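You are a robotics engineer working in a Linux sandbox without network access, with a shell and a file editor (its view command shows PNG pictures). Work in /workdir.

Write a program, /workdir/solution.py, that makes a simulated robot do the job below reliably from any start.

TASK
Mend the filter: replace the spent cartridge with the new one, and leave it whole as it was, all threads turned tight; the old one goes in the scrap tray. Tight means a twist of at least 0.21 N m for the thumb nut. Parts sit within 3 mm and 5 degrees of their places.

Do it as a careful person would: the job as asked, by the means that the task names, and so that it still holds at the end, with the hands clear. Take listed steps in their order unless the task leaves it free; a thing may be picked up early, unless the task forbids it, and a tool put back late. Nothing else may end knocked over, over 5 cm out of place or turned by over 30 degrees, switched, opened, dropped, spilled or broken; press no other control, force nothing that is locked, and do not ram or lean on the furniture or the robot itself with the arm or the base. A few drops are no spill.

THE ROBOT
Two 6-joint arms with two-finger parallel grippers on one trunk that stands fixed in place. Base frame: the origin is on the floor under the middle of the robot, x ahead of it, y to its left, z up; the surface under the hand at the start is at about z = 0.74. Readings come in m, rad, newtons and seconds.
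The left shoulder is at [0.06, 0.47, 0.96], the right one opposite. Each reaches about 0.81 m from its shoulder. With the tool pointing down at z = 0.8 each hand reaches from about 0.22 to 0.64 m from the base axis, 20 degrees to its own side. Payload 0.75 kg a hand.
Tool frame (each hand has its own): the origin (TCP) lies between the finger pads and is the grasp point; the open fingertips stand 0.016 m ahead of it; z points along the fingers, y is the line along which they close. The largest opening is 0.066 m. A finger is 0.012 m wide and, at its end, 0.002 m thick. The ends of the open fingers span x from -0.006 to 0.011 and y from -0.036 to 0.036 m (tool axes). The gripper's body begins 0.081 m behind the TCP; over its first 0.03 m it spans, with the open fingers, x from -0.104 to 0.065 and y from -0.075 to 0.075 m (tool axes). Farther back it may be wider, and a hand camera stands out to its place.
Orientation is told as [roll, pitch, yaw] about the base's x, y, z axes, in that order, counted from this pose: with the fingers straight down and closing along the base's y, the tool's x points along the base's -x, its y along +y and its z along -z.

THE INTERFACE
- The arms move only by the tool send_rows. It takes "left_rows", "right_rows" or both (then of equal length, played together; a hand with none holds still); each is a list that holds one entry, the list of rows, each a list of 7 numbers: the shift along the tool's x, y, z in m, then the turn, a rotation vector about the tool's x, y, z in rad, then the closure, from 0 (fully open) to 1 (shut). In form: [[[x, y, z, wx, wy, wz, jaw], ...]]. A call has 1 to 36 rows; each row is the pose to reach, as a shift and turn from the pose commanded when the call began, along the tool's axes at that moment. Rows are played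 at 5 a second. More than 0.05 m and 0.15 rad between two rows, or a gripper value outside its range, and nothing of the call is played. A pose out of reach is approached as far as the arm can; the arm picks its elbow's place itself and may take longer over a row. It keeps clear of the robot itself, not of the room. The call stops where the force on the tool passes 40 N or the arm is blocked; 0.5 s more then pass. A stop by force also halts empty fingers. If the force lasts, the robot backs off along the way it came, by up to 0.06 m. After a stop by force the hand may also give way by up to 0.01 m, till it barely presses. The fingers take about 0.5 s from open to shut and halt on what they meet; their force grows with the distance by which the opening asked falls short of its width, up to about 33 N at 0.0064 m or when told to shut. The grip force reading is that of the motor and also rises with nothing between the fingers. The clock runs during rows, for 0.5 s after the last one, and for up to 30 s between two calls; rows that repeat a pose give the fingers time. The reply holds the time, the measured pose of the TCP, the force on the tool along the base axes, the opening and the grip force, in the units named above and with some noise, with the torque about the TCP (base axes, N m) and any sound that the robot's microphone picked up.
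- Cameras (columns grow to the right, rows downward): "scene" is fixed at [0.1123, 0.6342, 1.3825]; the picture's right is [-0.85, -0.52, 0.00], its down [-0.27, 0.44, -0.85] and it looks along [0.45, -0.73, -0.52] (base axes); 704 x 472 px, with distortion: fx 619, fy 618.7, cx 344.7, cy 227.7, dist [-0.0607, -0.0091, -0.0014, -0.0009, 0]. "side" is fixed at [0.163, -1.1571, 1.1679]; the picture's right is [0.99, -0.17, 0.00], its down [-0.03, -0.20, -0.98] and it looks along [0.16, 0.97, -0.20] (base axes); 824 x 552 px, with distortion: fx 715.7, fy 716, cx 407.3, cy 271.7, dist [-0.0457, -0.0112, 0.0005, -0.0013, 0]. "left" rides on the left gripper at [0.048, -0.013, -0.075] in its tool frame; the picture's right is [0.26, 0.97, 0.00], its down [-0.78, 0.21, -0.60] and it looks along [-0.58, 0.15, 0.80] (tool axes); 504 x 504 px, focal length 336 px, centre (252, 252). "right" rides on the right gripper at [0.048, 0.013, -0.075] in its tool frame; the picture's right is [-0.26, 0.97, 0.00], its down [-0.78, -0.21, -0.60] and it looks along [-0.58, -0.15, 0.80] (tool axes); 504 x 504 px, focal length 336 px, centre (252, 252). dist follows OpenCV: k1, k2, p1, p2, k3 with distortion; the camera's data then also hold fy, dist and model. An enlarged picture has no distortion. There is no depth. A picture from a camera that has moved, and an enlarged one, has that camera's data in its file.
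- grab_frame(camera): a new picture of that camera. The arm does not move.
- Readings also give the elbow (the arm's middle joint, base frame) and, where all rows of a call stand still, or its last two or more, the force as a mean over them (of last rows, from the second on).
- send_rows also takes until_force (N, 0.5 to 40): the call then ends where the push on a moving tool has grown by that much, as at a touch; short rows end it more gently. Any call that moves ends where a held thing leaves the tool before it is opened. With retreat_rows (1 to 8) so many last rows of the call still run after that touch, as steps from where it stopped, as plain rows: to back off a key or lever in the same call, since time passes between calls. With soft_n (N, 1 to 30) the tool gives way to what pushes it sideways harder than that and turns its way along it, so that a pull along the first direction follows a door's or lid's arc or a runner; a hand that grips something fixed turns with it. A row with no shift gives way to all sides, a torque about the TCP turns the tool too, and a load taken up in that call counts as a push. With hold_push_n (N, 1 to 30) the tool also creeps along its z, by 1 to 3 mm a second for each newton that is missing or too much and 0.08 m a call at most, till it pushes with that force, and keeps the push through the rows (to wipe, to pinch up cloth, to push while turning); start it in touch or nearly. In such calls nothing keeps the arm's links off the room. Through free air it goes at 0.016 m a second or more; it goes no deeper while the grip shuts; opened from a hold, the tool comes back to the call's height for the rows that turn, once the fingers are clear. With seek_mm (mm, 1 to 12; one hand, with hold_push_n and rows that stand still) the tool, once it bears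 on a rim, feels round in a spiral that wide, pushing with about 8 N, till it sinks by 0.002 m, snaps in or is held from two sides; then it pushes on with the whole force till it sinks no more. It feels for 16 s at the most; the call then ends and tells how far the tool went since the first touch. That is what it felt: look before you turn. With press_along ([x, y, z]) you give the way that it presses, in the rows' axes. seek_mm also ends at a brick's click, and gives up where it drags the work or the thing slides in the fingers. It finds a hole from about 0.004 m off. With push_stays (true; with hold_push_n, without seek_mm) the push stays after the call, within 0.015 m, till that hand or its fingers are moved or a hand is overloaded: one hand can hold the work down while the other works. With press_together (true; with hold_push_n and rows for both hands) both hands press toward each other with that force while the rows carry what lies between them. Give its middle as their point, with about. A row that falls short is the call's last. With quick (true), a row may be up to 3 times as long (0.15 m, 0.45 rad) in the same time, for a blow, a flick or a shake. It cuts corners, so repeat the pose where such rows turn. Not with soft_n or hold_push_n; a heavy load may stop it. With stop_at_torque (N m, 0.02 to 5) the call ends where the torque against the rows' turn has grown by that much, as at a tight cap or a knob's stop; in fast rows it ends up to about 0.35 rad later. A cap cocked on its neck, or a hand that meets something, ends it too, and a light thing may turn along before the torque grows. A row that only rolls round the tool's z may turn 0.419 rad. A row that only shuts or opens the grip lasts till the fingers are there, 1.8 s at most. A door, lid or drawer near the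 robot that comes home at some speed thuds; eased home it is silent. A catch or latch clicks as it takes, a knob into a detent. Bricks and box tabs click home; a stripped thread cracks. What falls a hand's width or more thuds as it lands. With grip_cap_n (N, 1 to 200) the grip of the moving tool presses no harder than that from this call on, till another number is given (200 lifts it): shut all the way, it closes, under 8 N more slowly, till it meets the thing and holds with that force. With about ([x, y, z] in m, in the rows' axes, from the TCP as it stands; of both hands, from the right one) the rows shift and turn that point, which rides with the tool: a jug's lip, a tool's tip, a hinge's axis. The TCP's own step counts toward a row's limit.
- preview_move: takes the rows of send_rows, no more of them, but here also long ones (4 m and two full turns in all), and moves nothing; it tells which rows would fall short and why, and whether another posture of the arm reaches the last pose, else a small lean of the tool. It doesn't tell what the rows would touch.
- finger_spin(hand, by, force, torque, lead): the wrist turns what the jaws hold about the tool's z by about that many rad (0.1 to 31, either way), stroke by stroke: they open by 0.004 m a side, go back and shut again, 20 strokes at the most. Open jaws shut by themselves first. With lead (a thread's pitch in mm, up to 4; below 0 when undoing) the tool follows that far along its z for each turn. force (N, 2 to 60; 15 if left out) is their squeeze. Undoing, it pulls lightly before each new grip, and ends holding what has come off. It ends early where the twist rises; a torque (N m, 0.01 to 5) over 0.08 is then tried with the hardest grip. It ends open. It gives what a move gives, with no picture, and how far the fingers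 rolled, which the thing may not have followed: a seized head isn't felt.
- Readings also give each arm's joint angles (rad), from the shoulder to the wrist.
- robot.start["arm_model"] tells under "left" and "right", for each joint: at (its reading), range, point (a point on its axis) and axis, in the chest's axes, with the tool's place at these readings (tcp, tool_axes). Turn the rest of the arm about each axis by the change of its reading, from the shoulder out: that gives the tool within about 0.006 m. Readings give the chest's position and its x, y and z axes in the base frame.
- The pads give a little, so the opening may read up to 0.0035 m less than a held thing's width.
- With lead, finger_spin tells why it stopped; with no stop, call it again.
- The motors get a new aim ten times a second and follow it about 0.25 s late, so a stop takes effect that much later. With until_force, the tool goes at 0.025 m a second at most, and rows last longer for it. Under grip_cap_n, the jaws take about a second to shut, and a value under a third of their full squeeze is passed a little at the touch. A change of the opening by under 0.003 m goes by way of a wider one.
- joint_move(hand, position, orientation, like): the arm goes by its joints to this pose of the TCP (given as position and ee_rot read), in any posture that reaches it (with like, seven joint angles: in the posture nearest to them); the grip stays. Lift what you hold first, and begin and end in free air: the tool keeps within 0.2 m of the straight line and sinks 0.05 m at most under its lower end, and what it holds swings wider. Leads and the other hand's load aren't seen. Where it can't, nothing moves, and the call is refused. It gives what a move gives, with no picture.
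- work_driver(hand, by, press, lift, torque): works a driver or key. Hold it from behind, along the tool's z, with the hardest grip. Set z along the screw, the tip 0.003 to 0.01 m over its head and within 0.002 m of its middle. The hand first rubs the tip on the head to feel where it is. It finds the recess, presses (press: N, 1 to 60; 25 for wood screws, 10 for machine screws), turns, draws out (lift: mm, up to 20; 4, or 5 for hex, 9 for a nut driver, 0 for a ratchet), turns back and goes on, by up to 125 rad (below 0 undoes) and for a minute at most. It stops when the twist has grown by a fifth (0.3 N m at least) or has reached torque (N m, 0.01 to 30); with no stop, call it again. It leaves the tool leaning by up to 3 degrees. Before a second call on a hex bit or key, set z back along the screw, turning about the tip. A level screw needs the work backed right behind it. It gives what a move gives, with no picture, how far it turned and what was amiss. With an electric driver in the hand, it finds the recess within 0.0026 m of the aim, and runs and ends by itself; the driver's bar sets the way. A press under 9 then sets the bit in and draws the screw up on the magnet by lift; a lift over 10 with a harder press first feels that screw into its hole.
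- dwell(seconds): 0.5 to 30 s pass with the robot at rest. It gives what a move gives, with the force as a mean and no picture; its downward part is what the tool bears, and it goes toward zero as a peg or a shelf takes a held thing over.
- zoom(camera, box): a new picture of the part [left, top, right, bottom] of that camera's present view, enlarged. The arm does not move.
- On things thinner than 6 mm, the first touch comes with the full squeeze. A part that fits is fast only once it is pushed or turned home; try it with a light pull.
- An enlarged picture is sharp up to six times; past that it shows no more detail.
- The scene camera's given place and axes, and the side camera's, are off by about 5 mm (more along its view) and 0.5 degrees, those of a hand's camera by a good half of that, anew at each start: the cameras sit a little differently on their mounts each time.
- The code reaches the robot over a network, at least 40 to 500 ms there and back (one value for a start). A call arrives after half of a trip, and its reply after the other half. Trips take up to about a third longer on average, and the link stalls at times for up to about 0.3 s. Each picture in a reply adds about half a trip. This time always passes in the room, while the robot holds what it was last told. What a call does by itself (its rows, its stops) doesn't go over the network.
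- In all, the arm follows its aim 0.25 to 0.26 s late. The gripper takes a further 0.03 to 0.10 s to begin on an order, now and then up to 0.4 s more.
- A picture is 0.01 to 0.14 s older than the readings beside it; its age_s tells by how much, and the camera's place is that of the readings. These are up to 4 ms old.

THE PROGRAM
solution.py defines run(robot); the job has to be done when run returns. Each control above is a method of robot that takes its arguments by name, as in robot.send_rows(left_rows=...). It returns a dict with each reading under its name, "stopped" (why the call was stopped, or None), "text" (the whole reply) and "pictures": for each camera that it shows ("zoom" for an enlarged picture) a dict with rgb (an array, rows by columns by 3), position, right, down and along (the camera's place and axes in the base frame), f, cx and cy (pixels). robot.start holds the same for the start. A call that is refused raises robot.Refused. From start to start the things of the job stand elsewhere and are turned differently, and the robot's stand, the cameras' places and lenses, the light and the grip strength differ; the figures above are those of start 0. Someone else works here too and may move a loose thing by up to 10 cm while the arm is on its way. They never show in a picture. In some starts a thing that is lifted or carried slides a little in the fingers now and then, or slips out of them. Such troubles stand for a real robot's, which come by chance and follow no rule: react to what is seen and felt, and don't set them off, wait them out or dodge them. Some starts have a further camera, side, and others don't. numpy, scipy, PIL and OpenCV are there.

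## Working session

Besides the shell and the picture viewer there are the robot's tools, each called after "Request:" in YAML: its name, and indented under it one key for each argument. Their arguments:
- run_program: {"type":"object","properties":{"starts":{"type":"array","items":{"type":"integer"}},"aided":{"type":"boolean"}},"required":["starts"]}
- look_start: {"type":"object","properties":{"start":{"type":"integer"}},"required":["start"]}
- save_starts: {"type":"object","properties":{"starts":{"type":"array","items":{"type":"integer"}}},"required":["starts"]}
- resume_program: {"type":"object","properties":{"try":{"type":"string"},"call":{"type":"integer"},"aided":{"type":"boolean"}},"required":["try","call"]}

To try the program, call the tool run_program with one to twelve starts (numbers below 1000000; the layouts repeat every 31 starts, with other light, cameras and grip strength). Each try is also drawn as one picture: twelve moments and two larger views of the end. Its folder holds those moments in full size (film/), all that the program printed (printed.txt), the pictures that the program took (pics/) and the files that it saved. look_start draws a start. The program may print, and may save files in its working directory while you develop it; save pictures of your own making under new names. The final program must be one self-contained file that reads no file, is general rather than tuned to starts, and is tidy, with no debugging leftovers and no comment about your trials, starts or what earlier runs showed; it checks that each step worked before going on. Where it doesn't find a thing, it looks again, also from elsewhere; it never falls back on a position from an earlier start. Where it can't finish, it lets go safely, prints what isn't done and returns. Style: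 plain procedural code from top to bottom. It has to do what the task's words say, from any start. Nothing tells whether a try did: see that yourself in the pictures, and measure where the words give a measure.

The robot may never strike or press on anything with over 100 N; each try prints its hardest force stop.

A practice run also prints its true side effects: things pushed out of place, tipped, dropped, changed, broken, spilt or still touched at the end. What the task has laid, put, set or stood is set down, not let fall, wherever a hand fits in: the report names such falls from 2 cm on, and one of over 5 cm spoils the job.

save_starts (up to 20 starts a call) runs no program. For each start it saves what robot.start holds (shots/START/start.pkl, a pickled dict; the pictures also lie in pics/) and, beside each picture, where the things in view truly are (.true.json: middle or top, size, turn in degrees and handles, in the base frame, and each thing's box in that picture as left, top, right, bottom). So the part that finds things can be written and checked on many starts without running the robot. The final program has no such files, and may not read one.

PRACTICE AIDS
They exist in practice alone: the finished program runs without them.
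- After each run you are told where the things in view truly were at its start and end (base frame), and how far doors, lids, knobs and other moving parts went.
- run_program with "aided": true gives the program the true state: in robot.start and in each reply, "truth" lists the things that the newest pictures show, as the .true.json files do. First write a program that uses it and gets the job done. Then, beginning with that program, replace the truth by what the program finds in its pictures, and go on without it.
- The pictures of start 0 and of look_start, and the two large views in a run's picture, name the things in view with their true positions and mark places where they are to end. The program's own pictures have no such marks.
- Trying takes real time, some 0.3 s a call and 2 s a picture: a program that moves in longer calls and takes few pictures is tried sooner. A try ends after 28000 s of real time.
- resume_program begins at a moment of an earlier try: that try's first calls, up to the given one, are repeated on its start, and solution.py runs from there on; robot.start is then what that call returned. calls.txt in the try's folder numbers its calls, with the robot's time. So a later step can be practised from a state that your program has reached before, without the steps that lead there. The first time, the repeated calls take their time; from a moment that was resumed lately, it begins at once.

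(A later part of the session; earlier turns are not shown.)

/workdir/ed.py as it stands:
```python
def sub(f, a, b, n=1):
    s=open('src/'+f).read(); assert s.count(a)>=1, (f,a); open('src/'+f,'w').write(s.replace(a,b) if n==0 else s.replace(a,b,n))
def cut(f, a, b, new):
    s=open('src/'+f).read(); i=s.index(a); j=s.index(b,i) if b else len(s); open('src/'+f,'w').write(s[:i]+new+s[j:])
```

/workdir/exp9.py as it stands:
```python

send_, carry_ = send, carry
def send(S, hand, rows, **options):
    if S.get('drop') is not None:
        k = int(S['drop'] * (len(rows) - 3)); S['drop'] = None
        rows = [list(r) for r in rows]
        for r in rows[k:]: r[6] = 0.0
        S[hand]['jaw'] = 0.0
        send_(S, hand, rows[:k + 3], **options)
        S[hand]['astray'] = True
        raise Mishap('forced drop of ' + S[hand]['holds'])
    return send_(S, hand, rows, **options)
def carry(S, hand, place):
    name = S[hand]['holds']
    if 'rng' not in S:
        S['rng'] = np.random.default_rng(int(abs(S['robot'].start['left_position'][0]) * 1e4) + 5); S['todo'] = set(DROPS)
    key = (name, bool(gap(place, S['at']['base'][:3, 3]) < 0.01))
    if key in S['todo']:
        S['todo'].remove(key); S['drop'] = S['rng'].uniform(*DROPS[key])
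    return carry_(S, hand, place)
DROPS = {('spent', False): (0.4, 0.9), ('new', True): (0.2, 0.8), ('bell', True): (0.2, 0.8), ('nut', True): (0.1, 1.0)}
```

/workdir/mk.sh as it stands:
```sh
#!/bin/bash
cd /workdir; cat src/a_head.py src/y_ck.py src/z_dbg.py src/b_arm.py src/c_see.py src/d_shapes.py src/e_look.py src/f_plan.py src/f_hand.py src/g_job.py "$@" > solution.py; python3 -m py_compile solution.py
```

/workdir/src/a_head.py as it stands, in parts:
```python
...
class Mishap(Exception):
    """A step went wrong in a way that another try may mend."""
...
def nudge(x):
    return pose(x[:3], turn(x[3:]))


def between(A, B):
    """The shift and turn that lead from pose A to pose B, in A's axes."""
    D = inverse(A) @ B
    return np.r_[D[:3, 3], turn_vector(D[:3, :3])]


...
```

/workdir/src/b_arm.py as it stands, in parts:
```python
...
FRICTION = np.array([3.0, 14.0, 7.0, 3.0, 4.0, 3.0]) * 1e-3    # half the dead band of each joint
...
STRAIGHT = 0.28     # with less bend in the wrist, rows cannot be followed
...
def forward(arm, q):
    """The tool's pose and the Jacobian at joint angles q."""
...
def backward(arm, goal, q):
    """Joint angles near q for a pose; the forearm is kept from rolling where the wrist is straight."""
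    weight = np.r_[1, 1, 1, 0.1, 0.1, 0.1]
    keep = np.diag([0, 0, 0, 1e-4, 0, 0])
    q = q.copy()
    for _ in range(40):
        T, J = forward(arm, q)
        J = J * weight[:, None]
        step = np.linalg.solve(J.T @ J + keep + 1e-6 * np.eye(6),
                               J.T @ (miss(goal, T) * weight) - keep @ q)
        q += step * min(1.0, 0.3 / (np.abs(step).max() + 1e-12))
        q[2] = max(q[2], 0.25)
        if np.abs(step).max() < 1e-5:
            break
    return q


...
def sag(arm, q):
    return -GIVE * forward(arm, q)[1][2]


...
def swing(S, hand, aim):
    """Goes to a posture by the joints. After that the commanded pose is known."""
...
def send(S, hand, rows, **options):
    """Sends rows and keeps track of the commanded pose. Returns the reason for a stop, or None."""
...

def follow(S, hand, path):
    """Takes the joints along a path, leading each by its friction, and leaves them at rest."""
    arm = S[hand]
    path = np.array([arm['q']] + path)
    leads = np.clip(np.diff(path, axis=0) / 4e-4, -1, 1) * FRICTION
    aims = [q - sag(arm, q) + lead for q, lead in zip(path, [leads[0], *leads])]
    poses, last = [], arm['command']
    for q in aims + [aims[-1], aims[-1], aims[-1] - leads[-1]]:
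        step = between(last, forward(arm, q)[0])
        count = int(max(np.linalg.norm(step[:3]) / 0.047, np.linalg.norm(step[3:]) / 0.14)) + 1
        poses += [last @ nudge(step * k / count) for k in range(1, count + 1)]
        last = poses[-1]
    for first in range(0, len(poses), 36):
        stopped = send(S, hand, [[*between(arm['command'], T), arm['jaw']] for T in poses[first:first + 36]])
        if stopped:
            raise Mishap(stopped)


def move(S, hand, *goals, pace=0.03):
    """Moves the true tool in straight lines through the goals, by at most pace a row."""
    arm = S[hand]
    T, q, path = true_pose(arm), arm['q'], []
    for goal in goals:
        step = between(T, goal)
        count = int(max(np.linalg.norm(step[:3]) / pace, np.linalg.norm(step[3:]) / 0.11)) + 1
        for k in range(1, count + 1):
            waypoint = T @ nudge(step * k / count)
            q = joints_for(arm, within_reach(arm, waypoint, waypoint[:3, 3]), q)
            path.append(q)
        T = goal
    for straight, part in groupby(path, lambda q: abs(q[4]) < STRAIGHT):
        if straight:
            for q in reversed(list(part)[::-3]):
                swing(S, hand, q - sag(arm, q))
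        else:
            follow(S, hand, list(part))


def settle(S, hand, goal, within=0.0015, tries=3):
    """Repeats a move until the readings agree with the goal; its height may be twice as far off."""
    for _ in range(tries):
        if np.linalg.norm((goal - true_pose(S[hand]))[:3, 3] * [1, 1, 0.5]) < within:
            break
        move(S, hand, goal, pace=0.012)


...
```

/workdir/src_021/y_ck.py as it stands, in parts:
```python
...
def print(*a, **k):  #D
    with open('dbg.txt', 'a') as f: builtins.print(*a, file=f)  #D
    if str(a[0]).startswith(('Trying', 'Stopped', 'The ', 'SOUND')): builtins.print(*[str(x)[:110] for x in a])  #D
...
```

```bash
cd /workdir; export OPENBLAS_NUM_THREADS=1; python3 - <<'E'
import pickle,glob,numpy as np
np.set_printoptions(precision=2,suppress=True,linewidth=200)
for run in sorted(glob.glob('runs/018_*')+glob.glob('runs/021_*')):
    try: L=[e for e in pickle.load(open(run+'/log.pkl','rb')) if e.get('kind')=='move']
    except Exception as x: continue
    last={}; out=[]
    for e in L:
        p=last.get(e['hand']); last[e['hand']]=e
        if p is None: continue
        if min(abs(e['aim'][4]),abs(p['aim'][4]))<0.15 or e['aim'][4]*p['aim'][4]<0:
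            out.append('%s%s %.2f>%.2f r%.2f/%.2f'%('!!' if e['stopped'] and 'reach' in e['stopped'] else '',(e['holds'] or '-')[:2],p['q'][4],e['q'][4],e['q'][3],e['aim'][3]))
    if out: print(run[5:],' | '.join(out)[:420])
E
grep -h "STOP.*reach" runs/021_*/dbg.txt | head -3 | cut -c1-600
```

```text
018_start1 !!- 1.49>-0.34 r-0.01/-0.01 | - -0.34>1.56 r-0.00/-0.00 | !!- 1.49>-0.34 r-0.01/-0.01 | - -0.34>1.57 r0.00/-0.00 | !!- 1.49>-0.32 r-0.00/-0.00 | - -0.33>1.56 r-0.00/-0.00 | !!- 1.48>-0.34 r-0.01/-0.01 | - -0.34>1.56 r-0.00/-0.00 | !!- 1.49>-0.33 r-0.02/-0.02 | - -0.33>1.56 r0.00/-0.00
018_start16 sp 0.54>0.13 r0.31/0.29 | sp 0.13>0.05 r0.43/0.44 | - 0.05>0.05 r0.44/0.44 | - 0.05>0.16 r0.25/0.24
018_start22 sp 0.52>0.12 r-0.34/-0.29 | sp 0.12>0.05 r-0.56/-0.62 | - 0.05>0.05 r-0.60/-0.62 | - 0.05>0.15 r-0.23/-0.23 | - 0.15>1.60 r-0.03/-0.04
018_start4 sp 0.52>0.13 r0.00/0.02 | sp 0.13>0.05 r0.01/0.04 | - 0.05>0.05 r0.02/0.04 | - 0.05>0.15 r-0.02/-0.01 | - 0.15>1.62 r-0.02/-0.02
021_start0 be 1.95>-0.19 r0.07/0.04 | - -0.79>1.01 r0.03/0.03
021_start10 !!ne 1.57>0.11 r-0.85/-0.13 | ne 0.11>0.05 r-0.45/-0.01 | ne 0.05>0.19 r-0.12/-0.05 | be 1.88>-0.15 r0.18/0.08 | - -0.54>1.10 r-0.06/-0.06
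021_start19 ne 1.29>-0.36 r0.04/0.02 | !!- -0.84>-0.02 r0.22/0.00 | - -0.02>-0.01 r0.22/0.00 | - -0.01>0.01 r0.24/0.00 | - 0.01>0.70 r0.02/0.02
021_start23 !!ne 1.33>0.04 r-0.45/-0.02 | ne 0.04>0.03 r-0.44/-0.01 | ne 0.03>0.12 r-0.14/-0.05 | ne 0.12>0.13 r-0.17/-0.06 | ne 0.13>1.56 r-0.06/-0.06 | ne 1.56>-0.28 r0.13/0.06 | !!- -0.92>-0.05 r0.40/0.03 | - -0.05>-0.05 r0.41/0.03 | - -0.05>-0.04 r0.21/-0.00 | - -0.04>0.76 r-0.10/-0.09 | be 1.73>-0.24 r0.15/0.09 | - -0.80>1.08 r0.09/0.09 | be 1.91>-0.17 r0.15/0.08 | - -0.60>1.07 r0.09/0.09
021_start5 !!ne 1.13>0.04 r0.31/0.01 | ne 0.04>0.02 r0.35/0.00 | ne 0.02>0.12 r0.13/0.04 | ne 0.12>0.14 r0.13/0.04 | ne 0.14>1.65 r0.11/0.11 | !!ne 1.67>0.09 r1.30/0.07 | !!ne 0.09>0.06 r1.31/0.03 | !!ne 0.06>0.06 r1.15/0.04 | !!ne 0.06>0.06 r1.06/0.05 | !!ne 0.06>0.06 r0.93/0.06 | !!ne 0.06>0.04 r0.80/0.02 | ne 0.04>0.02 r0.58/0.00 | ne 0.02>0.19 r0.04/0.05 | ne 0.19>0.15 r0.11/0.04 | ne 0.15>1.65 r0.11/0.11 | !!ne 1.67>0.09 r
021_start8 be 1.94>-0.08 r-0.06/-0.01 | be -0.08>-0.47 r-0.03/-0.03 | - -0.50>1.14 r-0.04/-0.04
```

```bash
cd /workdir; export OPENBLAS_NUM_THREADS=1; python3 - <<'E'
import pickle,glob,numpy as np
np.set_printoptions(precision=2,suppress=True,linewidth=200)
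for run in ('021_start10','021_start19','021_start23','021_start5'):
    L=[e for e in pickle.load(open('runs/'+run+'/log.pkl','rb')) if e.get('kind')=='move']
    n=0
    for k,e in enumerate(L):
        if e['stopped'] and 'reach' in e['stopped'] and n<2:
            n+=1
            print(run,e['call'],L[k-1]['q'],'>',e['q'],'dt %.1f'%(e['t']-L[k-1]['t'])); print('    ',[l for l in e['text'].splitlines() if 'reach' in l][0][:330])
E
```

```text
021_start10 267 [ 0.71  0.1   1.74 -0.05  1.57  0.05] > [ 0.32 -0.51  2.61 -0.85  0.11  0.83] dt 3.5
     left hand out of reach, approached as far as the arm can: row 14 (row 14: the arm can't take that pose from this posture; short by 0.014 m and 0.105 rad)
021_start19 238 [ 0.73  0.22  2.63  0.03 -0.84 -0.03] > [ 0.87 -0.03  2.31  0.22 -0.02 -0.23] dt 2.4
     left hand out of reach, approached as far as the arm can: row 7 (row 7: the arm can't take that pose from this posture; short by 0.01 m and 0.035 rad)
021_start23 226 [ 0.89  0.04  1.85 -0.5   1.33  0.  ] > [ 0.78  0.05  2.09 -0.45  0.04  0.34] dt 3.8
     left hand out of reach, approached as far as the arm can: row 12 (row 12: the arm can't take that pose from this posture; short by 0.01 m and 0.087 rad)
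021_start23 247 [ 0.76  0.15  2.8   0.02 -0.92 -0.  ] > [ 0.83 -0.13  2.43  0.4  -0.05 -0.42] dt 3.0
     left hand out of reach, approached as far as the arm can: row 7 (row 7: the arm can't take that pose from this posture; short by 0.016 m and 0.07 rad)
021_start5 237 [ 0.43  0.2   1.61 -0.2   1.13 -0.  ] > [ 0.23 -0.2   2.36  0.31  0.04 -0.33] dt 2.6
     left hand out of reach, approached as far as the arm can: row 9 (row 9: the arm can't take that pose from this posture; short by 0.012 m and 0.105 rad)
021_start5 250 [ 0.08  0.05  1.64  0.12  1.67 -0.14] > [ 0.16 -0.27  2.43  1.3   0.09 -1.28] dt 3.5
     left hand out of reach, approached as far as the arm can: row 13 (row 13: the arm can't take that pose from this posture; short by 0.006 m and 0.07 rad)
```

```bash
cd /workdir; export OPENBLAS_NUM_THREADS=1; python3 - <<'E'
from ed import *
cut('b_arm.py','def follow(S, hand, path):','def move(','''def play(S, hand, aims):
    """Sends the rows that lead through some postures."""
    arm = S[hand]
    poses, last = [], arm['command']
    for q in aims:
        step = between(last, forward(arm, q)[0])
        count = int(max(np.linalg.norm(step[:3]) / 0.047, np.linalg.norm(step[3:]) / 0.14)) + 1
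        poses += [last @ nudge(step * k / count) for k in range(1, count + 1)]
        last = poses[-1]
    for first in range(0, len(poses), 36):
        stopped = send(S, hand, [[*between(arm['command'], T), arm['jaw']] for T in poses[first:first + 36]])
        if stopped:
            raise Mishap(stopped)


def follow(S, hand, path):
    """Takes the joints along a path, leading each by its friction, and leaves them at rest."""
    arm = S[hand]
    path = np.array([arm['q']] + path)
    leads = np.clip(np.diff(path, axis=0) / 4e-4, -1, 1) * FRICTION
    aims = [q - sag(arm, q) + lead for q, lead in zip(path, [leads[0], *leads])]
    aims += [aims[-1], aims[-1], aims[-1] - leads[-1]]
    for straight, part in groupby(aims, lambda q: abs(q[4]) < STRAIGHT):
        if straight:
            for q in reversed(list(part)[::-3]):
                swing(S, hand, q)
        else:
            play(S, hand, part)


''')
cut('b_arm.py',"    for straight, part in groupby(path,","def settle","    follow(S, hand, path)\n\n\n")
sub('b_arm.py',"    keep = np.diag([0, 0, 0, 1e-4, 0, 0])\n","")
sub('b_arm.py',"        J = J * weight[:, None]\n        step =","        J = J * weight[:, None]\n        keep = np.diag([0, 0, 0, 1e-3 * np.exp(-(q[4] / STRAIGHT) ** 2), 0, 0])\n        step =")
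E
./mk.sh; for a in "5" "4 slip:bell slip:nut"; do python3 mock.py $a 2>&1 | tail -2; grep -c swing /tmp/mock/dbg.txt; done; python3 t22.py 0 2>&1 | tail -20 | cut -c1-200
```

```text
The thumb nut was tightened with 0.34 N m.
end t 451 {'base': [0.0, 0.0, 0.0], 'new': [-0.0, 0.0, 30.0], 'tray': [-10.0, -215.0, 0.0], 'spent': [-10.0, -215.0, 2.0], 'bell': [-0.0, 0.0, 30.0], 'nut': [0.0, 0.0, 134.0]}
14
The thumb nut was tightened with 0.35 N m.
end t 502 {'base': [0.0, 0.0, 0.0], 'new': [-0.0, 0.0, 30.0], 'tray': [-10.0, -215.0, 0.0], 'spent': [-10.0, -215.0, 2.0], 'bell': [-0.0, 0.0, 30.0], 'nut': [0.0, 0.0, 134.0]}
15
0 bell left cost 0.32 tilt 0.27 roll -0.00 lean 0.00 [8.7, 134.7, 52] q5 0.00 q7 -0.00 0s
10 nut left cost 2.81 tilt 0.60 roll -1.58 lean 0.00 [-0.5, 112.7, 10.5] | spot nut [-67.6, 228, 0] margins [18.9, 55.3, 704, 82.6, 167.8, 48.5, 373.7] trouble 0.00 q5 0.67 q7 -2.26 0s
10 spent right cost 0.49 tilt 1.73 roll 0.91 lean 1.58 [-146.8, -151.2, 24.1] q5 0.14 q7 -0.92 0s
13 nut left cost 0.85 tilt 0.00 roll -1.58 lean 0.00 [-93.1, -53.6, 10.5] q5 -0.00 q7 -1.58 0s
13 new left cost 0.19 tilt 0.15 roll -0.00 lean 0.00 [-64, 181.1, 47] q5 0.00 q7 -0.00 0s
18 spent right cost 0.52 tilt 1.73 roll 1.30 lean 1.58 [-4.4, -259.8, 28.2] q5 0.24 q7 -1.39 0s
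19 bell right cost 4.97 tilt 1.28 roll 2.45 lean 1.58 [-16.8, -105.5, 29.5] | spot bell [-71.4, 114.4, 0] margins [-11, 288.1, 5.7, 86.4, 14.8, -74.4, 218.3] trouble 0.40 q5 -0.50 q7 -1.76 0s
19 new right cost 14.33 tilt 1.07 roll 1.22 lean 1.52 [149, -160.5, 28.9] | spot new [-61.4, 114.4, 0] margins [-17, 292.6, -7.8, 76.4, 9.8, 216.6] trouble 0.00 q5 -0.36 q7 -0.90 0s
2 bell left cost 4.66 tilt 1.77 roll 2.24 lean 1.92 [-0.3, 195.2, 44.3] | spot bell [-104.4, 214.9, 0] margins [22.2, 56, 701.9, 119.4, 118.9, 107.4, 310.2] trouble 0.00 q5 0.21 q7 1.87 0s
23 bell right cost 5.00 tilt 1.74 roll 2.81 lean 1.59 [-146.5, -89, 29.9] | spot bell [-149.3, -15.5, 0] margins [-17.8, 195.2, 284.4, 164.3, 30.1, 122.5, 122.5] trouble 0.06 q5 0.07 q7 -2.81 0s
23 new left cost 3.47 tilt 1.30 roll -1.51 lean 1.60 [68, 177.9, 25.2] | spot new [-9.3, 154.5, 0] margins [15, 243.5, 139.6, 24.3, 34.8, 250.9] trouble 0.19 q5 -0.29 q7 -1.22 0s
3 bell left cost 0.42 tilt 0.38 roll -0.00 lean 0.00 [-45.6, 181.9, 52] q5 0.00 q7 -0.00 0s
3 new left cost 3.68 tilt 1.29 roll -3.01 lean 1.59 [107.8, 50.7, 23.9] | spot new [-0.6, 148.9, 0] margins [15, 223.3, 200.1, 15.6, 29, 254.6] trouble 0.00 q5 -0.12 q7 -2.76 0s
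5 bell left cost 8.93 tilt 2.36 roll -2.72 lean 1.61 [-161.6, 102, 31.1] | spot bell [-80.5, 185, 0] margins [31.1, 44.5, 736.4, 95.5, 81.8, 0.2, 277.8] trouble 0.20 q5 0.25 q7 -2.91 0s
5 new left cost 0.19 tilt 0.15 roll -0.00 lean 0.00 [9.8, 176.8, 47] q5 0.00 q7 -0.00 0s
8 spent right cost 0.48 tilt 1.68 roll 0.98 lean 1.83 [-1.3, -242.1, 37.7] q5 -0.12 q7 -0.76 0s
9 bell left cost 0.35 tilt 0.30 roll -0.00 lean 0.00 [-77.8, 69.8, 52] q5 0.00 q7 -0.00 0s
9 new left cost 2.85 tilt 1.10 roll -0.86 lean 1.40 [-29.6, 205.4, 30.8] | spot new [-102, 96.5, 0] margins [15.9, 174.5, 346.4, 117, 20.4, 203.3] trouble 0.00 q5 -0.19 q7 -0.57 0s
```

```bash
cd /workdir; ./mk.sh exp9.py
```

```text
(no output)
```

Request:
run_program:
  starts: [0,3,5,7,8,9,10,13,18,19,22,23]
  aided: true

```text
start 0: the program ran to its end; ended at 936 s after 554 calls; force stops 0; side effects: wf spent was dropped, not set down; wf bell was dropped, not set down; wf cartridge was dropped, not set down; picture: runs/022_start0/film.png
truly, at the start (base frame, m): new cartridge middle [0.347, 0.113, 0.787], turned -116.0 degrees; filter bell middle [0.433, 0.02, 0.822], turned -90.0 degrees; thumb nut middle [0.433, 0.02, 0.884], turned -90.0 degrees; spent cartridge middle [0.433, 0.02, 0.817], turned -90.0 degrees; scrap top [0.423, -0.195, 0.744], turned -90.0 degrees; scrap tray middle [0.423, -0.195, 0.754], turned -90.0 degrees; plunger knob middle [0.353, 0.375, 0.752], turned -90.0 degrees
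truly, at the end (base frame, m): new cartridge middle [0.433, 0.02, 0.817], turned -102.0 degrees; filter bell middle [0.433, 0.02, 0.822], turned -64.0 degrees; thumb nut middle [0.433, 0.02, 0.884], turned 127.0 degrees; spent cartridge middle [0.439, -0.194, 0.767], turned -175.0 degrees; scrap top [0.423, -0.201, 0.744], turned -90.0 degrees; plunger knob middle [0.353, 0.375, 0.752], turned -90.0 degrees; locking collar middle [0.448, 0.375, 0.751], turned -90.0 degrees; plunger knob middle [0.353, 0.47, 0.752], turned -90.0 degrees; scrap tray middle [0.423, -0.201, 0.754], turned -90.0 degrees; locking collar middle [0.448, 0.47, 0.751], turned -90.0 degrees; spout middle [0.552, 0.387, 0.787], turned -90.0 degrees; spout middle [0.552, 0.443, 0.787], turned -90.0 degrees; cane sugar box middle [0.348, -0.562, 0.755], turned 3.0 degrees; shipping label middle [0.531, -0.542, 0.815], turned -90.0 degrees; spout holder middle [0.578, 0.415, 0.752], turned -90.0 degrees; label feeder middle [0.564, -0.542, 0.777], turned -90.0 degrees
SOUND thud 218.7
Trying again: forced drop of spent
SOUND thud 338.3
Trying again: forced drop of new
Trying again: the filter bell is not where it was
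Trying again: forced drop of bell
SOUND thud 751.7
Trying again: forced drop of nut
The thumb nut was tightened with 0.38 N m.

start 3: the program ran to its end; ended at 942 s after 563 calls; force stops 0; side effects: wf spent was dropped, not set down; picture: runs/022_start3/film.png
truly, at the start (base frame, m): new cartridge middle [0.508, 0.156, 0.787], turned -46.0 degrees; filter bell middle [0.433, 0.02, 0.822], turned -90.0 degrees; thumb nut middle [0.433, 0.02, 0.884], turned -90.0 degrees; spent cartridge middle [0.433, 0.02, 0.817], turned -90.0 degrees; scrap top [0.423, -0.195, 0.744], turned -90.0 degrees; scrap tray middle [0.423, -0.195, 0.754], turned -90.0 degrees; plunger knob middle [0.353, 0.375, 0.752], turned -90.0 degrees
truly, at the end (base frame, m): new cartridge middle [0.433, 0.02, 0.817], turned -106.0 degrees; filter bell middle [0.433, 0.02, 0.822], turned 96.0 degrees; thumb nut middle [0.433, 0.02, 0.886], turned 1.0 degrees; spent cartridge middle [0.43, -0.23, 0.767], turned 175.0 degrees; scrap top [0.425, -0.216, 0.744], turned -95.0 degrees; plunger knob middle [0.353, 0.375, 0.752], turned -90.0 degrees; locking collar middle [0.448, 0.375, 0.751], turned -90.0 degrees; plunger knob middle [0.353, 0.47, 0.752], turned -90.0 degrees; scrap tray middle [0.425, -0.216, 0.754], turned -95.0 degrees; locking collar middle [0.448, 0.47, 0.751], turned -90.0 degrees; spout middle [0.552, 0.387, 0.787], turned -90.0 degrees; cane sugar box middle [0.348, -0.562, 0.755], turned 3.0 degrees; spout middle [0.552, 0.443, 0.787], turned -90.0 degrees; shipping label middle [0.531, -0.542, 0.815], turned -90.0 degrees; spout holder middle [0.578, 0.415, 0.752], turned -90.0 degrees; label feeder middle [0.564, -0.542, 0.777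], turned -90.0 degrees
SOUND thud 234.7
Trying again: forced drop of spent
SOUND thud 302.2
Trying again: forced drop of new
Trying again: the new cartridge is not where it was
Trying again: it found no way there; nothing moved
SOUND thud 582.8
Trying again: forced drop of bell
SOUND thud 745.6
Trying again: forced drop of nut
The thumb nut was tightened with 0.36 N m.

start 5: the program ran to its end; ended at 655 s after 410 calls; force stops 0; side effects: wf bell was dropped, not set down; wf cartridge was dropped, not set down; wf spent was dropped, not set down; picture: runs/022_start5/film.png
truly, at the start (base frame, m): new cartridge middle [0.449, 0.383, 0.787], turned 120.0 degrees; filter bell middle [0.433, 0.12, 0.822], turned -90.0 degrees; thumb nut middle [0.433, 0.12, 0.884], turned -90.0 degrees; spent cartridge middle [0.433, 0.12, 0.817], turned -90.0 degrees; scrap top [0.423, -0.095, 0.744], turned -90.0 degrees; scrap tray middle [0.423, -0.095, 0.754], turned -90.0 degrees; plunger knob middle [0.353, 0.475, 0.752], turned -90.0 degrees; locking collar middle [0.448, 0.475, 0.751], turned -90.0 degrees; spout middle [0.552, 0.487, 0.787], turned -90.0 degrees; spout middle [0.552, 0.543, 0.787], turned -90.0 degrees; plunger knob middle [0.353, 0.57, 0.752], turned -90.0 degrees; locking collar middle [0.448, 0.57, 0.751], turned -90.0 degrees; leaflet middle [0.713, 0.194, 0.873], turned -84.0 degrees; spout holder middle [0.578, 0.515, 0.752], turned -90.0 degrees
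truly, at the end (base frame, m): 
truly, parts that move: brown carton left bottom flap turns from 90 (shut) to 0 (open) degrees: 0 at the start, 0 to 0 on the way, 0 at the end
SOUND thud 204.9
Trying again: forced drop of spent
SOUND thud 316.0
Trying again: forced drop of new
Trying again: forced drop of bell
Trying again: the thumb nut is not where it was
Stopped: the thumb nut was not found. Not done: screw the thumb nut tight.

start 7: the program ran to its end; ended at 319 s after 191 calls; force stops 0; side effects: wf spent was dropped, not set down; picture: runs/022_start7/film.png
truly, at the start (base frame, m): new cartridge middle [0.486, 0.23, 0.787], turned -64.0 degrees; filter bell middle [0.483, 0.07, 0.822], turned -90.0 degrees; thumb nut middle [0.483, 0.07, 0.884], turned -90.0 degrees; spent cartridge middle [0.483, 0.07, 0.817], turned -90.0 degrees; scrap top [0.473, -0.145, 0.744], turned -90.0 degrees; scrap tray middle [0.473, -0.145, 0.754], turned -90.0 degrees
truly, at the end (base frame, m): new cartridge middle [0.711, 0.275, 0.763], turned -28.0 degrees; filter bell middle [0.367, 0.141, 0.792], turned -93.0 degrees; thumb nut middle [0.366, 0.022, 0.75], turned 147.0 degrees; spent cartridge middle [0.483, -0.142, 0.767], turned 58.0 degrees; scrap top [0.477, -0.145, 0.744], turned -92.0 degrees; plunger knob middle [0.403, 0.425, 0.752], turned -90.0 degrees; cane sugar box middle [0.398, -0.512, 0.755], turned 3.0 degrees; locking collar middle [0.497, 0.43, 0.751], turned -89.0 degrees; plunger knob middle [0.403, 0.52, 0.752], turned -90.0 degrees; shipping label middle [0.581, -0.492, 0.815], turned -90.0 degrees; scrap tray middle [0.477, -0.145, 0.754], turned -92.0 degrees; drip coffee box middle [0.398, -0.607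, 0.761], turned -2.0 degrees; locking collar middle [0.498, 0.52, 0.751], turned -90.0 degrees; spout middle [0.602, 0.437, 0.787], turned -90.0 degrees; label feeder middle [0.614, -0.492, 0.777], turned -90.0 degrees; spout middle [0.602, 0.493, 0.787], turned -90.0 degrees
SOUND thud 214.1
Trying again: forced drop of spent
SOUND thud, thud 277.9
Trying again: forced drop of new
Stopped: no hand can get at the new cartridge. Not done: fit the new cartridge, put the bell on, screw the thu

start 8: the program ran to its end; ended at 1006 s after 593 calls; force stops 0; side effects: wf spent was dropped, not set down; picture: runs/022_start8/film.png
truly, at the start (base frame, m): new cartridge middle [0.301, 0.159, 0.787], turned -8.0 degrees; filter bell middle [0.433, 0.07, 0.822], turned -90.0 degrees; thumb nut middle [0.433, 0.07, 0.884], turned -90.0 degrees; spent cartridge middle [0.433, 0.07, 0.817], turned -90.0 degrees; scrap top [0.423, -0.145, 0.744], turned -90.0 degrees; scrap tray middle [0.423, -0.145, 0.754], turned -90.0 degrees; plunger knob middle [0.353, 0.425, 0.752], turned -90.0 degrees; locking collar middle [0.448, 0.425, 0.751], turned -90.0 degrees
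truly, at the end (base frame, m): new cartridge middle [0.432, 0.07, 0.817], turned -2.0 degrees; filter bell middle [0.433, 0.07, 0.822], turned -152.0 degrees; thumb nut middle [0.433, 0.07, 0.884], turned -89.0 degrees; spent cartridge middle [0.445, -0.169, 0.767], turned -167.0 degrees; scrap top [0.422, -0.186, 0.744], turned -92.0 degrees; plunger knob middle [0.353, 0.425, 0.752], turned -90.0 degrees; locking collar middle [0.448, 0.425, 0.751], turned -90.0 degrees; scrap tray middle [0.422, -0.186, 0.754], turned -92.0 degrees; cane sugar box middle [0.348, -0.512, 0.755], turned 3.0 degrees; shipping label middle [0.531, -0.492, 0.815], turned -90.0 degrees; plunger knob middle [0.353, 0.52, 0.752], turned -90.0 degrees; spout middle [0.552, 0.437, 0.787], turned -90.0 degrees; locking collar middle [0.448, 0.52, 0.751], turned -90.0 degrees; spout middle [0.552, 0.493, 0.787], turned -90.0 degrees; label feeder middle [0.564, -0.492, 0.777], turned -90.0 degrees; drip coffee box middle [0.348, -0.607, 0.761], turned -2.0 degrees
SOUND thud 210.0
Trying again: forced drop of spent
SOUND thud 270.5
Trying again: forced drop of new
SOUND thud 340.7
Trying again: forced drop of bell
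Trying again: forced drop of nut
Trying again: the thumb nut does not turn tight
Trying again: the fingers missed the thumb nut
Trying again: the thumb nut is not where it was
Trying again: the thumb nut is not where it was
Trying again: the thumb nut is not where it was
Trying again: the thumb nut is not where it was
Trying again: the thumb nut is not where it was
Stopped: it kept going wrong. Not done: screw the thumb nut tight.

start 9: the program ran to its end; ended at 1015 s after 494 calls; force stops 0; side effects: wf spent was dropped, not set down; picture: runs/022_start9/film.png
truly, at the start (base frame, m): new cartridge middle [0.416, 0.219, 0.787], turned 23.0 degrees; filter bell middle [0.433, 0.02, 0.822], turned -90.0 degrees; thumb nut middle [0.433, 0.02, 0.884], turned -90.0 degrees; spent cartridge middle [0.433, 0.02, 0.817], turned -90.0 degrees; scrap top [0.423, -0.195, 0.744], turned -90.0 degrees; scrap tray middle [0.423, -0.195, 0.754], turned -90.0 degrees; plunger knob middle [0.353, 0.375, 0.752], turned -90.0 degrees; locking collar middle [0.448, 0.375, 0.751], turned -90.0 degrees; spout middle [0.552, 0.387, 0.787], turned -90.0 degrees; leaflet middle [0.705, -0.067, 0.873], turned -95.0 degrees; plunger knob middle [0.353, 0.47, 0.752], turned -90.0 degrees
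truly, at the end (base frame, m): new cartridge middle [0.433, 0.02, 0.817], turned 39.0 degrees; filter bell middle [0.433, 0.02, 0.822], turned -93.0 degrees; thumb nut middle [0.433, 0.02, 0.884], turned -52.0 degrees; spent cartridge middle [0.429, -0.173, 0.767], turned 171.0 degrees; scrap top [0.423, -0.195, 0.744], turned -90.0 degrees; plunger knob middle [0.348, 0.399, 0.752], turned -90.0 degrees; locking collar middle [0.448, 0.375, 0.751], turned -90.0 degrees; plunger knob middle [0.353, 0.47, 0.752], turned -90.0 degrees; scrap tray middle [0.423, -0.195, 0.754], turned -90.0 degrees; locking collar middle [0.448, 0.47, 0.751], turned -90.0 degrees; spout middle [0.552, 0.387, 0.787], turned -90.0 degrees; spout middle [0.552, 0.443, 0.787], turned -90.0 degrees; cane sugar box middle [0.348, -0.562, 0.755], turned 3.0 degrees; shipping label middle [0.531, -0.542, 0.815], turned -90.0 degrees; spout holder middle [0.578, 0.415, 0.752], turned -90.0 degrees; label feeder middle [0.564, -0.542, 0.777], turned -90.0 degrees
SOUND thud 269.2
Trying again: forced drop of spent
SOUND thud 347.1
Trying again: forced drop of new
SOUND thud 526.9
Trying again: forced drop of bell
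SOUND thud 625.1
Trying again: forced drop of nut
Trying again: the thumb nut is not as it was put
The thumb nut was tightened with 0.38 N m.

start 10: the program ran to its end; ended at 682 s after 423 calls; force stops 2, the hardest at 64 N; side effects: wf cartridge on the floor; picture: runs/022_start10/film.png
truly, at the start (base frame, m): new cartridge middle [0.365, 0.227, 0.787], turned 73.0 degrees; filter bell middle [0.433, 0.12, 0.822], turned -90.0 degrees; thumb nut middle [0.433, 0.12, 0.884], turned -90.0 degrees; spent cartridge middle [0.433, 0.12, 0.817], turned -90.0 degrees; scrap top [0.423, -0.095, 0.744], turned -90.0 degrees; scrap tray middle [0.423, -0.095, 0.754], turned -90.0 degrees; plunger knob middle [0.353, 0.475, 0.752], turned -90.0 degrees; locking collar middle [0.448, 0.475, 0.751], turned -90.0 degrees; leaflet middle [0.644, 0.055, 0.873], turned -90.0 degrees; spout middle [0.552, 0.487, 0.787], turned -90.0 degrees
truly, at the end (base frame, m): new cartridge middle [-0.048, 0.609, 0.023], turned 135.0 degrees; filter bell middle [0.326, 0.036, 0.792], turned -106.0 degrees; thumb nut middle [0.429, 0.329, 0.75], turned 179.0 degrees; spent cartridge middle [0.419, -0.1, 0.791], turned -145.0 degrees; scrap top [0.423, -0.095, 0.744], turned -90.0 degrees; cane sugar box middle [0.348, -0.462, 0.755], turned 3.0 degrees; plunger knob middle [0.353, 0.475, 0.752], turned -90.0 degrees; shipping label middle [0.531, -0.442, 0.815], turned -90.0 degrees; locking collar middle [0.448, 0.475, 0.751], turned -90.0 degrees; drip coffee box middle [0.348, -0.557, 0.761], turned -2.0 degrees; label feeder middle [0.564, -0.442, 0.777], turned -90.0 degrees; spout middle [0.552, 0.487, 0.787], turned -90.0 degrees; scrap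 tray middle [0.423, -0.095, 0.754], turned -90.0 degrees; plunger knob middle [0.353, 0.57, 0.752], turned -90.0 degrees; cocoa tin middle [0.468, -0.567, 0.76], turned -90.0 degrees; spout middle [0.552, 0.543, 0.787], turned -90.0 degrees
SOUND thud 205.5
Trying again: forced drop of spent
SOUND thud 321.6
Trying again: forced drop of new
SOUND thud 322.9
Trying again: the new cartridge is not where it was
Trying again: the new cartridge is not where it was
Trying again: the new cartridge is not where it was
Trying again: the new cartridge is not where it was
Trying again: stopped in row 6 (left hand): the force on the tool passed its limit at 46 N (the readings are from after the 
Trying again: stopped in row 6 (left hand): the force on the tool passed its limit at 64 N (the readings are from after the 
Trying again: the new cartridge is not where it was
Stopped: it kept going wrong. Not done: fit the new cartridge, put the bell on, screw the thumb nut tight.

start 13: the program ran to its end; ended at 1076 s after 589 calls; force stops 0; side effects: wf spent was dropped, not set down; picture: runs/022_start13/film.png
truly, at the start (base frame, m): new cartridge middle [0.367, 0.301, 0.787], turned 40.0 degrees; filter bell middle [0.433, 0.12, 0.822], turned -90.0 degrees; thumb nut middle [0.433, 0.12, 0.884], turned -90.0 degrees; spent cartridge middle [0.433, 0.12, 0.817], turned -90.0 degrees; scrap top [0.423, -0.095, 0.744], turned -90.0 degrees; scrap tray middle [0.423, -0.095, 0.754], turned -90.0 degrees
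truly, at the end (base frame, m): 
SOUND thud 225.4
Trying again: forced drop of spent
SOUND thud 276.4
Trying again: forced drop of new
SOUND thud 428.6
Trying again: forced drop of bell
SOUND thud 509.6
Trying again: forced drop of nut
Trying again: the thumb nut does not turn tight
Trying again: the thumb nut is not where it was
Trying again: the thumb nut is not where it was
Trying again: the thumb nut is not where it was
Trying again: the thumb nut is not where it was
Trying again: the thumb nut is not where it was
Trying again: the thumb nut is not where it was
Stopped: it kept going wrong. Not done: screw the thumb nut tight.

start 18: the program ran to its end; ended at 964 s after 588 calls; force stops 0; side effects: wf spent was dropped, not set down; picture: runs/022_start18/film.png
truly, at the start (base frame, m): new cartridge middle [0.281, 0.051, 0.787], turned 34.0 degrees; filter bell middle [0.383, -0.08, 0.822], turned -90.0 degrees; thumb nut middle [0.383, -0.08, 0.884], turned -90.0 degrees; spent cartridge middle [0.383, -0.08, 0.817], turned -90.0 degrees; scrap top [0.373, -0.295, 0.744], turned -90.0 degrees; scrap tray middle [0.373, -0.295, 0.754], turned -90.0 degrees; plunger knob middle [0.303, 0.275, 0.752], turned -90.0 degrees; locking collar middle [0.398, 0.275, 0.751], turned -90.0 degrees; spout middle [0.502, 0.287, 0.787], turned -90.0 degrees
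truly, at the end (base frame, m): new cartridge middle [0.383, -0.08, 0.817], turned -145.0 degrees; filter bell middle [0.205, -0.19, 0.792], turned -50.0 degrees; thumb nut middle [0.274, -0.169, 0.753], turned 146.0 degrees; spent cartridge middle [0.379, -0.347, 0.767], turned 177.0 degrees; scrap top [0.373, -0.322, 0.744], turned -92.0 degrees; plunger knob middle [0.303, 0.275, 0.752], turned -90.0 degrees; plunger knob middle [0.303, 0.37, 0.752], turned -90.0 degrees; scrap tray middle [0.373, -0.322, 0.754], turned -92.0 degrees; locking collar middle [0.398, 0.275, 0.751], turned -90.0 degrees; locking collar middle [0.398, 0.37, 0.751], turned -90.0 degrees; spout middle [0.502, 0.343, 0.787], turned -90.0 degrees; spout middle [0.502, 0.287, 0.787], turned -90.0 degrees; spout holder middle [0.528, 0.315, 0.752], turned -90.0 degrees; shipping label middle [0.481, -0.642, 0.815], turned -90.0 degrees; cane sugar box middle [0.298, -0.662, 0.755], turned 3.0 degrees; label feeder middle [0.514, -0.642, 0.777], turned -90.0 degrees
Trying again: stopped in row 14 (right hand): the held thing left the tool; the commanded pose is now the measured one
SOUND thud 242.0
Trying again: forced drop of spent
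SOUND thud 308.5
Trying again: forced drop of new
SOUND thud 532.8
Trying again: forced drop of bell
Trying again: the filter bell is not where it was
Trying again: the filter bell is not where it was
Trying again: the filter bell is not where it was
Trying again: the filter bell is not where it was
Stopped: the filter bell was not found. Not done: put the bell on, screw the thumb nut tight.

start 19: the program ran to its end; ended at 483 s after 307 calls; force stops 0; side effects: wf cartridge is still touched; picture: runs/022_start19/film.png
truly, at the start (base frame, m): new cartridge middle [0.332, 0.075, 0.787], turned 86.0 degrees; filter bell middle [0.383, -0.08, 0.822], turned -90.0 degrees; thumb nut middle [0.383, -0.08, 0.884], turned -90.0 degrees; spent cartridge middle [0.383, -0.08, 0.817], turned -90.0 degrees; scrap top [0.373, -0.295, 0.744], turned -90.0 degrees; scrap tray middle [0.373, -0.295, 0.754], turned -90.0 degrees; leaflet middle [0.617, -0.075, 0.873], turned -91.0 degrees; plunger knob middle [0.303, 0.275, 0.752], turned -90.0 degrees; locking collar middle [0.398, 0.275, 0.751], turned -90.0 degrees; spout middle [0.502, 0.287, 0.787], turned -90.0 degrees; shipping label middle [0.481, -0.642, 0.815], turned -90.0 degrees; plunger knob middle [0.303, 0.37, 0.752], turned -90.0 degrees
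truly, at the end (base frame, m): new cartridge middle [0.336, -0.417, 1.024], turned 113.0 degrees; filter bell middle [0.255, -0.108, 0.792], turned -73.0 degrees; thumb nut middle [0.251, -0.192, 0.75], turned 177.0 degrees; spent cartridge middle [0.374, -0.299, 0.767], turned 7.0 degrees; scrap top [0.374, -0.298, 0.744], turned -89.0 degrees; plunger knob middle [0.303, 0.275, 0.752], turned -90.0 degrees; plunger knob middle [0.303, 0.37, 0.752], turned -90.0 degrees; locking collar middle [0.398, 0.275, 0.751], turned -90.0 degrees; locking collar middle [0.398, 0.37, 0.751], turned -90.0 degrees; spout middle [0.502, 0.343, 0.787], turned -90.0 degrees; spout middle [0.502, 0.287, 0.787], turned -90.0 degrees; scrap tray middle [0.374, -0.298, 0.754], turned -89.0 degrees; shipping label middle [0.481, -0.642, 0.815], turned -90.0 degrees; spout holder middle [0.528, 0.315, 0.752], turned -90.0 degrees; label feeder middle [0.514, -0.642, 0.777], turned -90.0 degrees; cane sugar box middle [0.298, -0.662, 0.755], turned 3.0 degrees
Trying again: stopped in row 9 (right hand): the held thing left the tool; the commanded pose is now the measured one
SOUND thud 228.4
Trying again: forced drop of spent
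Trying again: the spent cartridge is not where it was
Trying again: stopped in row 13 (right hand): the held thing left the tool; the commanded pose is now the measured one
Stopped: there is no free place on the table. Not done: fit the new cartridge, put the bell on, screw the thum
The right hand could not be cleared: there is no free place on the table.

start 22: the program ran to its end; ended at 294 s after 172 calls; force stops 0; side effects: wf spent was dropped, not set down; picture: runs/022_start22/film.png
truly, at the start (base frame, m): new cartridge middle [0.378, 0.058, 0.787], turned 73.0 degrees; filter bell middle [0.483, 0.07, 0.822], turned -90.0 degrees; thumb nut middle [0.483, 0.07, 0.884], turned -90.0 degrees; spent cartridge middle [0.483, 0.07, 0.817], turned -90.0 degrees; scrap top [0.473, -0.145, 0.744], turned -90.0 degrees; scrap tray middle [0.473, -0.145, 0.754], turned -90.0 degrees; plunger knob middle [0.403, 0.425, 0.752], turned -90.0 degrees
truly, at the end (base frame, m): new cartridge middle [0.378, 0.058, 0.787], turned 73.0 degrees; filter bell middle [0.482, 0.319, 0.792], turned -66.0 degrees; thumb nut middle [0.481, 0.228, 0.75], turned 171.0 degrees; spent cartridge middle [0.72, -0.408, 0.763], turned -36.0 degrees; scrap top [0.473, -0.143, 0.744], turned -90.0 degrees; plunger knob middle [0.403, 0.425, 0.752], turned -90.0 degrees; plunger knob middle [0.403, 0.52, 0.752], turned -90.0 degrees; locking collar middle [0.498, 0.425, 0.751], turned -90.0 degrees; cane sugar box middle [0.398, -0.512, 0.755], turned 3.0 degrees; scrap tray middle [0.473, -0.143, 0.754], turned -90.0 degrees; locking collar middle [0.498, 0.52, 0.751], turned -90.0 degrees; shipping label middle [0.581, -0.492, 0.815], turned -90.0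 degrees; spout middle [0.602, 0.437, 0.787], turned -90.0 degrees; drip coffee box middle [0.398, -0.607, 0.761], turned -2.0 degrees; spout middle [0.602, 0.493, 0.787], turned -90.0 degrees; label feeder middle [0.614, -0.492, 0.777], turned -90.0 degrees
SOUND thud 225.9
Trying again: forced drop of spent
Stopped: the spent cartridge was not found. Not done: put the spent cartridge in the scrap tray, fit the new c

start 23: the program ran to its end; ended at 981 s after 509 calls; force stops 0; side effects: wf spent was dropped, not set down; picture: runs/022_start23/film.png
truly, at the start (base frame, m): new cartridge middle [0.454, 0.131, 0.787], turned -180.0 degrees; filter bell middle [0.433, -0.03, 0.822], turned -90.0 degrees; thumb nut middle [0.433, -0.03, 0.884], turned -90.0 degrees; spent cartridge middle [0.433, -0.03, 0.817], turned -90.0 degrees; scrap top [0.423, -0.245, 0.744], turned -90.0 degrees; scrap tray middle [0.423, -0.245, 0.754], turned -90.0 degrees; plunger knob middle [0.353, 0.325, 0.752], turned -90.0 degrees
truly, at the end (base frame, m): new cartridge middle [0.433, -0.029, 0.817], turned -114.0 degrees; filter bell middle [0.433, -0.03, 0.822], turned 74.0 degrees; thumb nut middle [0.433, -0.03, 0.884], turned 171.0 degrees; spent cartridge middle [0.421, -0.208, 0.791], turned -104.0 degrees; scrap top [0.423, -0.245, 0.744], turned -90.0 degrees; plunger knob middle [0.353, 0.325, 0.752], turned -90.0 degrees; locking collar middle [0.448, 0.325, 0.751], turned -90.0 degrees; scrap tray middle [0.423, -0.245, 0.754], turned -90.0 degrees; locking collar middle [0.448, 0.42, 0.751], turned -90.0 degrees; spout middle [0.552, 0.337, 0.787], turned -90.0 degrees; spout middle [0.552, 0.393, 0.787], turned -90.0 degrees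; spout holder middle [0.578, 0.365, 0.752], turned -90.0 degrees; cane sugar box middle [0.348, -0.612, 0.755], turned 3.0 degrees; shipping label middle [0.531, -0.592, 0.815], turned -90.0 degrees; label feeder middle [0.564, -0.592, 0.777], turned -90.0 degrees
SOUND thud 241.1
Trying again: forced drop of spent
Trying again: forced drop of new
Trying again: stopped in row 10 (left hand): the held thing left the tool; the commanded pose is now the measured one
SOUND thud 553.4
Trying again: forced drop of bell
Trying again: forced drop of nut
The thumb nut was tightened with 0.36 N m.
```

```bash
cd /workdir; ./mk.sh; for s in 8 13; do echo "=== $s"; awk '/forced drop of nut/{f=1} f' runs/022_start$s/dbg.txt | grep -vE "^  hand|swing" | sed 's/np.float64//g' | cut -c1-200 | head -42; done
```

```text
=== 8
Trying again: forced drop of nut
   truth [('new cartridge', [0.432, 0.07, 0.817], 0), ('filter bell', [0.433, 0.069, 0.822], 0), ('thumb nut', [0.436, 0.346, 0.753], 177), ('spent cartridge', [0.445, -0.169, 0.767], 90), ('scrap tra
  on top []
  candidate nut [427.5, 342.5, 740.0] 1.0
  see nut [1.5, 1.2, -4.7, -1.9, 3.2] match 0.72 128 lean 0.00 low -0.005
  candidate nut [475.0, 7.5, 740.0] 0.8
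  candidate nut [497.5, 37.5, 740.0] 0.75
  candidate nut [427.5, 345.0, 740.0] 1.0
  see nut [2.7, 0.1, -3.4, 0.0, -3.2] match 0.73 128 lean 0.00 low -0.003
  candidate nut [465.0, 45.0, 740.0] 0.71
  candidate nut [430.0, 500.0, 740.0] 0.7
  candidate nut [431.7, 348.3, 740.0] 1.0
  see nut [-0.8, -0.9, -3.1, -2.2, -4.6] match 0.72 128 lean 0.01 low -0.003
  candidate nut [550.0, 475.0, 740.0] 0.6
  candidate nut [552.5, 425.0, 740.0] 0.59
grip nut left cost 0.04 tilt 0.00 roll -0.00 lean 0.00 [4.1, 274.6, 10.5]
  posture [(53, 0.0), (51, 3.13), (25, 0.47), (16, 0.32)]
      TRUE nut [2.0, 274.0, 10.0] yaw -124.0 tilt 180 mine-true [3.7, 2.5, -5.2] t 561.3
grip nut left cost 0.04 tilt 0.00 roll -0.00 lean 0.00 [5.7, 276.5, 4.8]
  step [0.0, 0.0, 0.0]
  see nut [-0.2, -0.4, -0.7, 1.7, -3.6] match 0.68 128 lean 0.00 low -0.006
  see nut [-0.3, -0.1, 0.0, 3.1, -4.1] match 0.66 128 lean 0.01 low -0.006
  see nut [-0.1, 0.0, 0.2, -0.0, 0.6] match 0.62 128 lean 0.00 low -0.006
      TRUE nut [3.0, 275.0, 11.0] yaw -126.0 tilt 180 mine-true [2.2, 1.4, -6.7] t 577.2
  grip nut [0.9, 0.3, -0.2, 0.5, 6.5] match 0.67 75 w 0.0290 tilt -0.00
      TRUE nut [3.0, 274.0, 187.0] yaw -126.0 tilt 180 mine-true [2.9, 1.8, -7.2] t 581.0
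  grip nut [-0.2, 0.0, 0.1, -0.2, 5.8] match 0.53 75 w 0.0290 tilt 0.00
      TRUE nut [-2.0, -3.0, 187.0] yaw -155.0 tilt 179 mine-true [-0.3, 1.0, -6.7] t 585.3
  grip nut [0.2, -0.1, 0.1, -1.0, 5.7] match 0.51 75 w 0.0290 tilt 0.01
      TRUE nut [1.0, -2.0, 176.0] yaw -155.0 tilt 179 mine-true [0.0, 1.1, -7.2] t 587.3
  past nut 0.151 [-1.0, 1.3, 134.7] [ 1.3  -1.4  -0.4   0.02  0.09  0.03]
      TRUE nut [0.0, 1.0, 152.0] yaw -155.0 tilt 179 mine-true [-1.0, 0.2, -6.8] t 589.9
== mark nut_on call 382 t 589.9
  on [0.1, 1.5, 161.1] q7 -2.75 w 0.0290 twist -0.001 [ 3.2  -2.7  -2.1   0.02 -0.05  0.  ]
      TRUE nut [0.0, 1.0, 154.0] yaw 48.0 tilt 179 mine-true [-1.0, 0.2, -8.8] t 593.2
  on [0.4, 0.4, 163.5] q7 -2.75 w 0.0286 twist 0.006 [ 1.8  -1.5   0.7   0.08  0.07  0.01]
      TRUE nut [0.0, 0.0, 145.0] yaw 90.0 tilt 180 mine-true [-1.0, 1.2, 0.2] t 609.8
  on [0.3, 0.9, 163.1] q7 -2.74 w 0.0285 twist 0.029 [ 0.9  -1.4   3.8   0.    0.03  0.03]
      TRUE nut [1.0, 0.0, 145.0] yaw 135.0 tilt 180 mine-true [-2.0, 1.2, 0.2] t 624.0
  on [-0.1, 0.2, 162.0] q7 -2.74 w 0.0288 twist 0.033 [ 3.7  -2.6   5.5   0.11  0.16  0.04]
      TRUE nut [0.0, -1.0, 145.0] yaw -179.0 tilt 180 mine-true [-1.0, 2.2, 0.2] t 638.8
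  on [-0.2, 0.6, 162.1] q7 -2.75 w 0.0286 twist -0.013 [ 1.6  -1.1   0.2   0.05  0.03 -0.01]
=== 13
Trying again: forced drop of nut
   truth []
  on top []
  candidate nut [317.5, 115.0, 740.0] 1.0
  see nut [1.8, -1.8, -3.9, -0.9, -1.0] match 0.67 128 lean 0.00 low -0.004
  candidate nut [472.5, 73.8, 740.0] 0.63
  candidate nut [435.0, 540.0, 740.0] 0.73
  candidate nut [425.0, 462.5, 740.0] 0.71
  candidate nut [453.3, 63.3, 740.0] 0.56
  candidate nut [560.0, 475.0, 740.0] 0.93
  see nut [3.2, -0.0, -0.6, 3.5, 1.1] match 0.35 128 lean 0.00 low -0.001
  candidate nut [425.0, 467.5, 740.0] 0.65
  candidate nut [425.0, 555.0, 740.0] 0.65
grip nut left cost 0.60 tilt 0.00 roll -2.22 lean 0.00 [-112.0, -0.4, 10.5]
  posture [(49, 0.0), (46, 3.13), (23, 0.45), (22, 0.44)]
grip nut left cost 0.60 tilt 0.00 roll -2.22 lean 0.00 [-111.5, -1.3, 4.2]
  step [0.0, 0.0, 0.0]
  see nut [-0.5, 0.0, -0.3, -3.2, 3.9] match 0.63 128 lean 0.01 low -0.007
  see nut [-0.0, 0.0, -0.0, -2.8, 3.8] match 0.64 128 lean 0.00 low -0.007
  see nut [-0.4, 0.1, 0.1, -1.2, -0.6] match 0.54 128 lean 0.00 low -0.007
  grip nut [-0.3, 0.1, -0.0, -0.1, 13.1] match 0.63 80 w 0.0306 tilt 0.00
  grip nut [-0.4, -0.1, 0.2, -0.8, 13.3] match 0.57 78 w 0.0306 tilt 0.01
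  grip nut [0.1, 0.3, -0.3, -1.3, 0.9] match 0.51 80 w 0.0306 tilt 0.03
  past nut 0.151 [-0.4, 0.8, 136.5] [ 1.3  -1.9  -0.7   0.02 -0.02  0.03]
== mark nut_on call 338 t 582.3
  on [-2.3, 1.1, 160.8] q7 -2.74 w 0.0306 twist 0.010 [-3.1   3.   -0.7   0.03 -0.01  0.01]
STOP ['chest position: [0.0001, -0.0, 0.96]', 'chest axes: [[1.0, 0.0, 0.0], [0.0, 1.0, 0.0], [0.0, 0.0, 1.0]]', 'stopped in row 9 (left hand): the torque grew by the amount asked; the commanded pose 
  on [-5.1, -0.3, 162.9] q7 1.24 w 0.0287 twist -0.001 [-1.2   0.8   0.6  -0.03 -0.03  0.  ]
  tight q7 1.199 w 0.0287 twist 0.021
  tight q7 1.155 w 0.0287 twist 0.032
  tight q7 1.106 w 0.0287 twist 0.030
  tight q7 1.068 w 0.0287 twist 0.021
  tight q7 1.015 w 0.0287 twist 0.071
  tight q7 0.970 w 0.0287 twist 0.080
  tight q7 0.929 w 0.0287 twist 0.051
  tight q7 0.880 w 0.0287 twist 0.010
  tight q7 0.838 w 0.0287 twist 0.058
  tight q7 0.800 w 0.0287 twist 0.070
  tight q7 0.751 w 0.0287 twist -0.021
  tight q7 0.697 w 0.0287 twist 0.079
  tight q7 0.656 w 0.0287 twist 0.048
  tight q7 0.614 w 0.0287 twist 0.029
```

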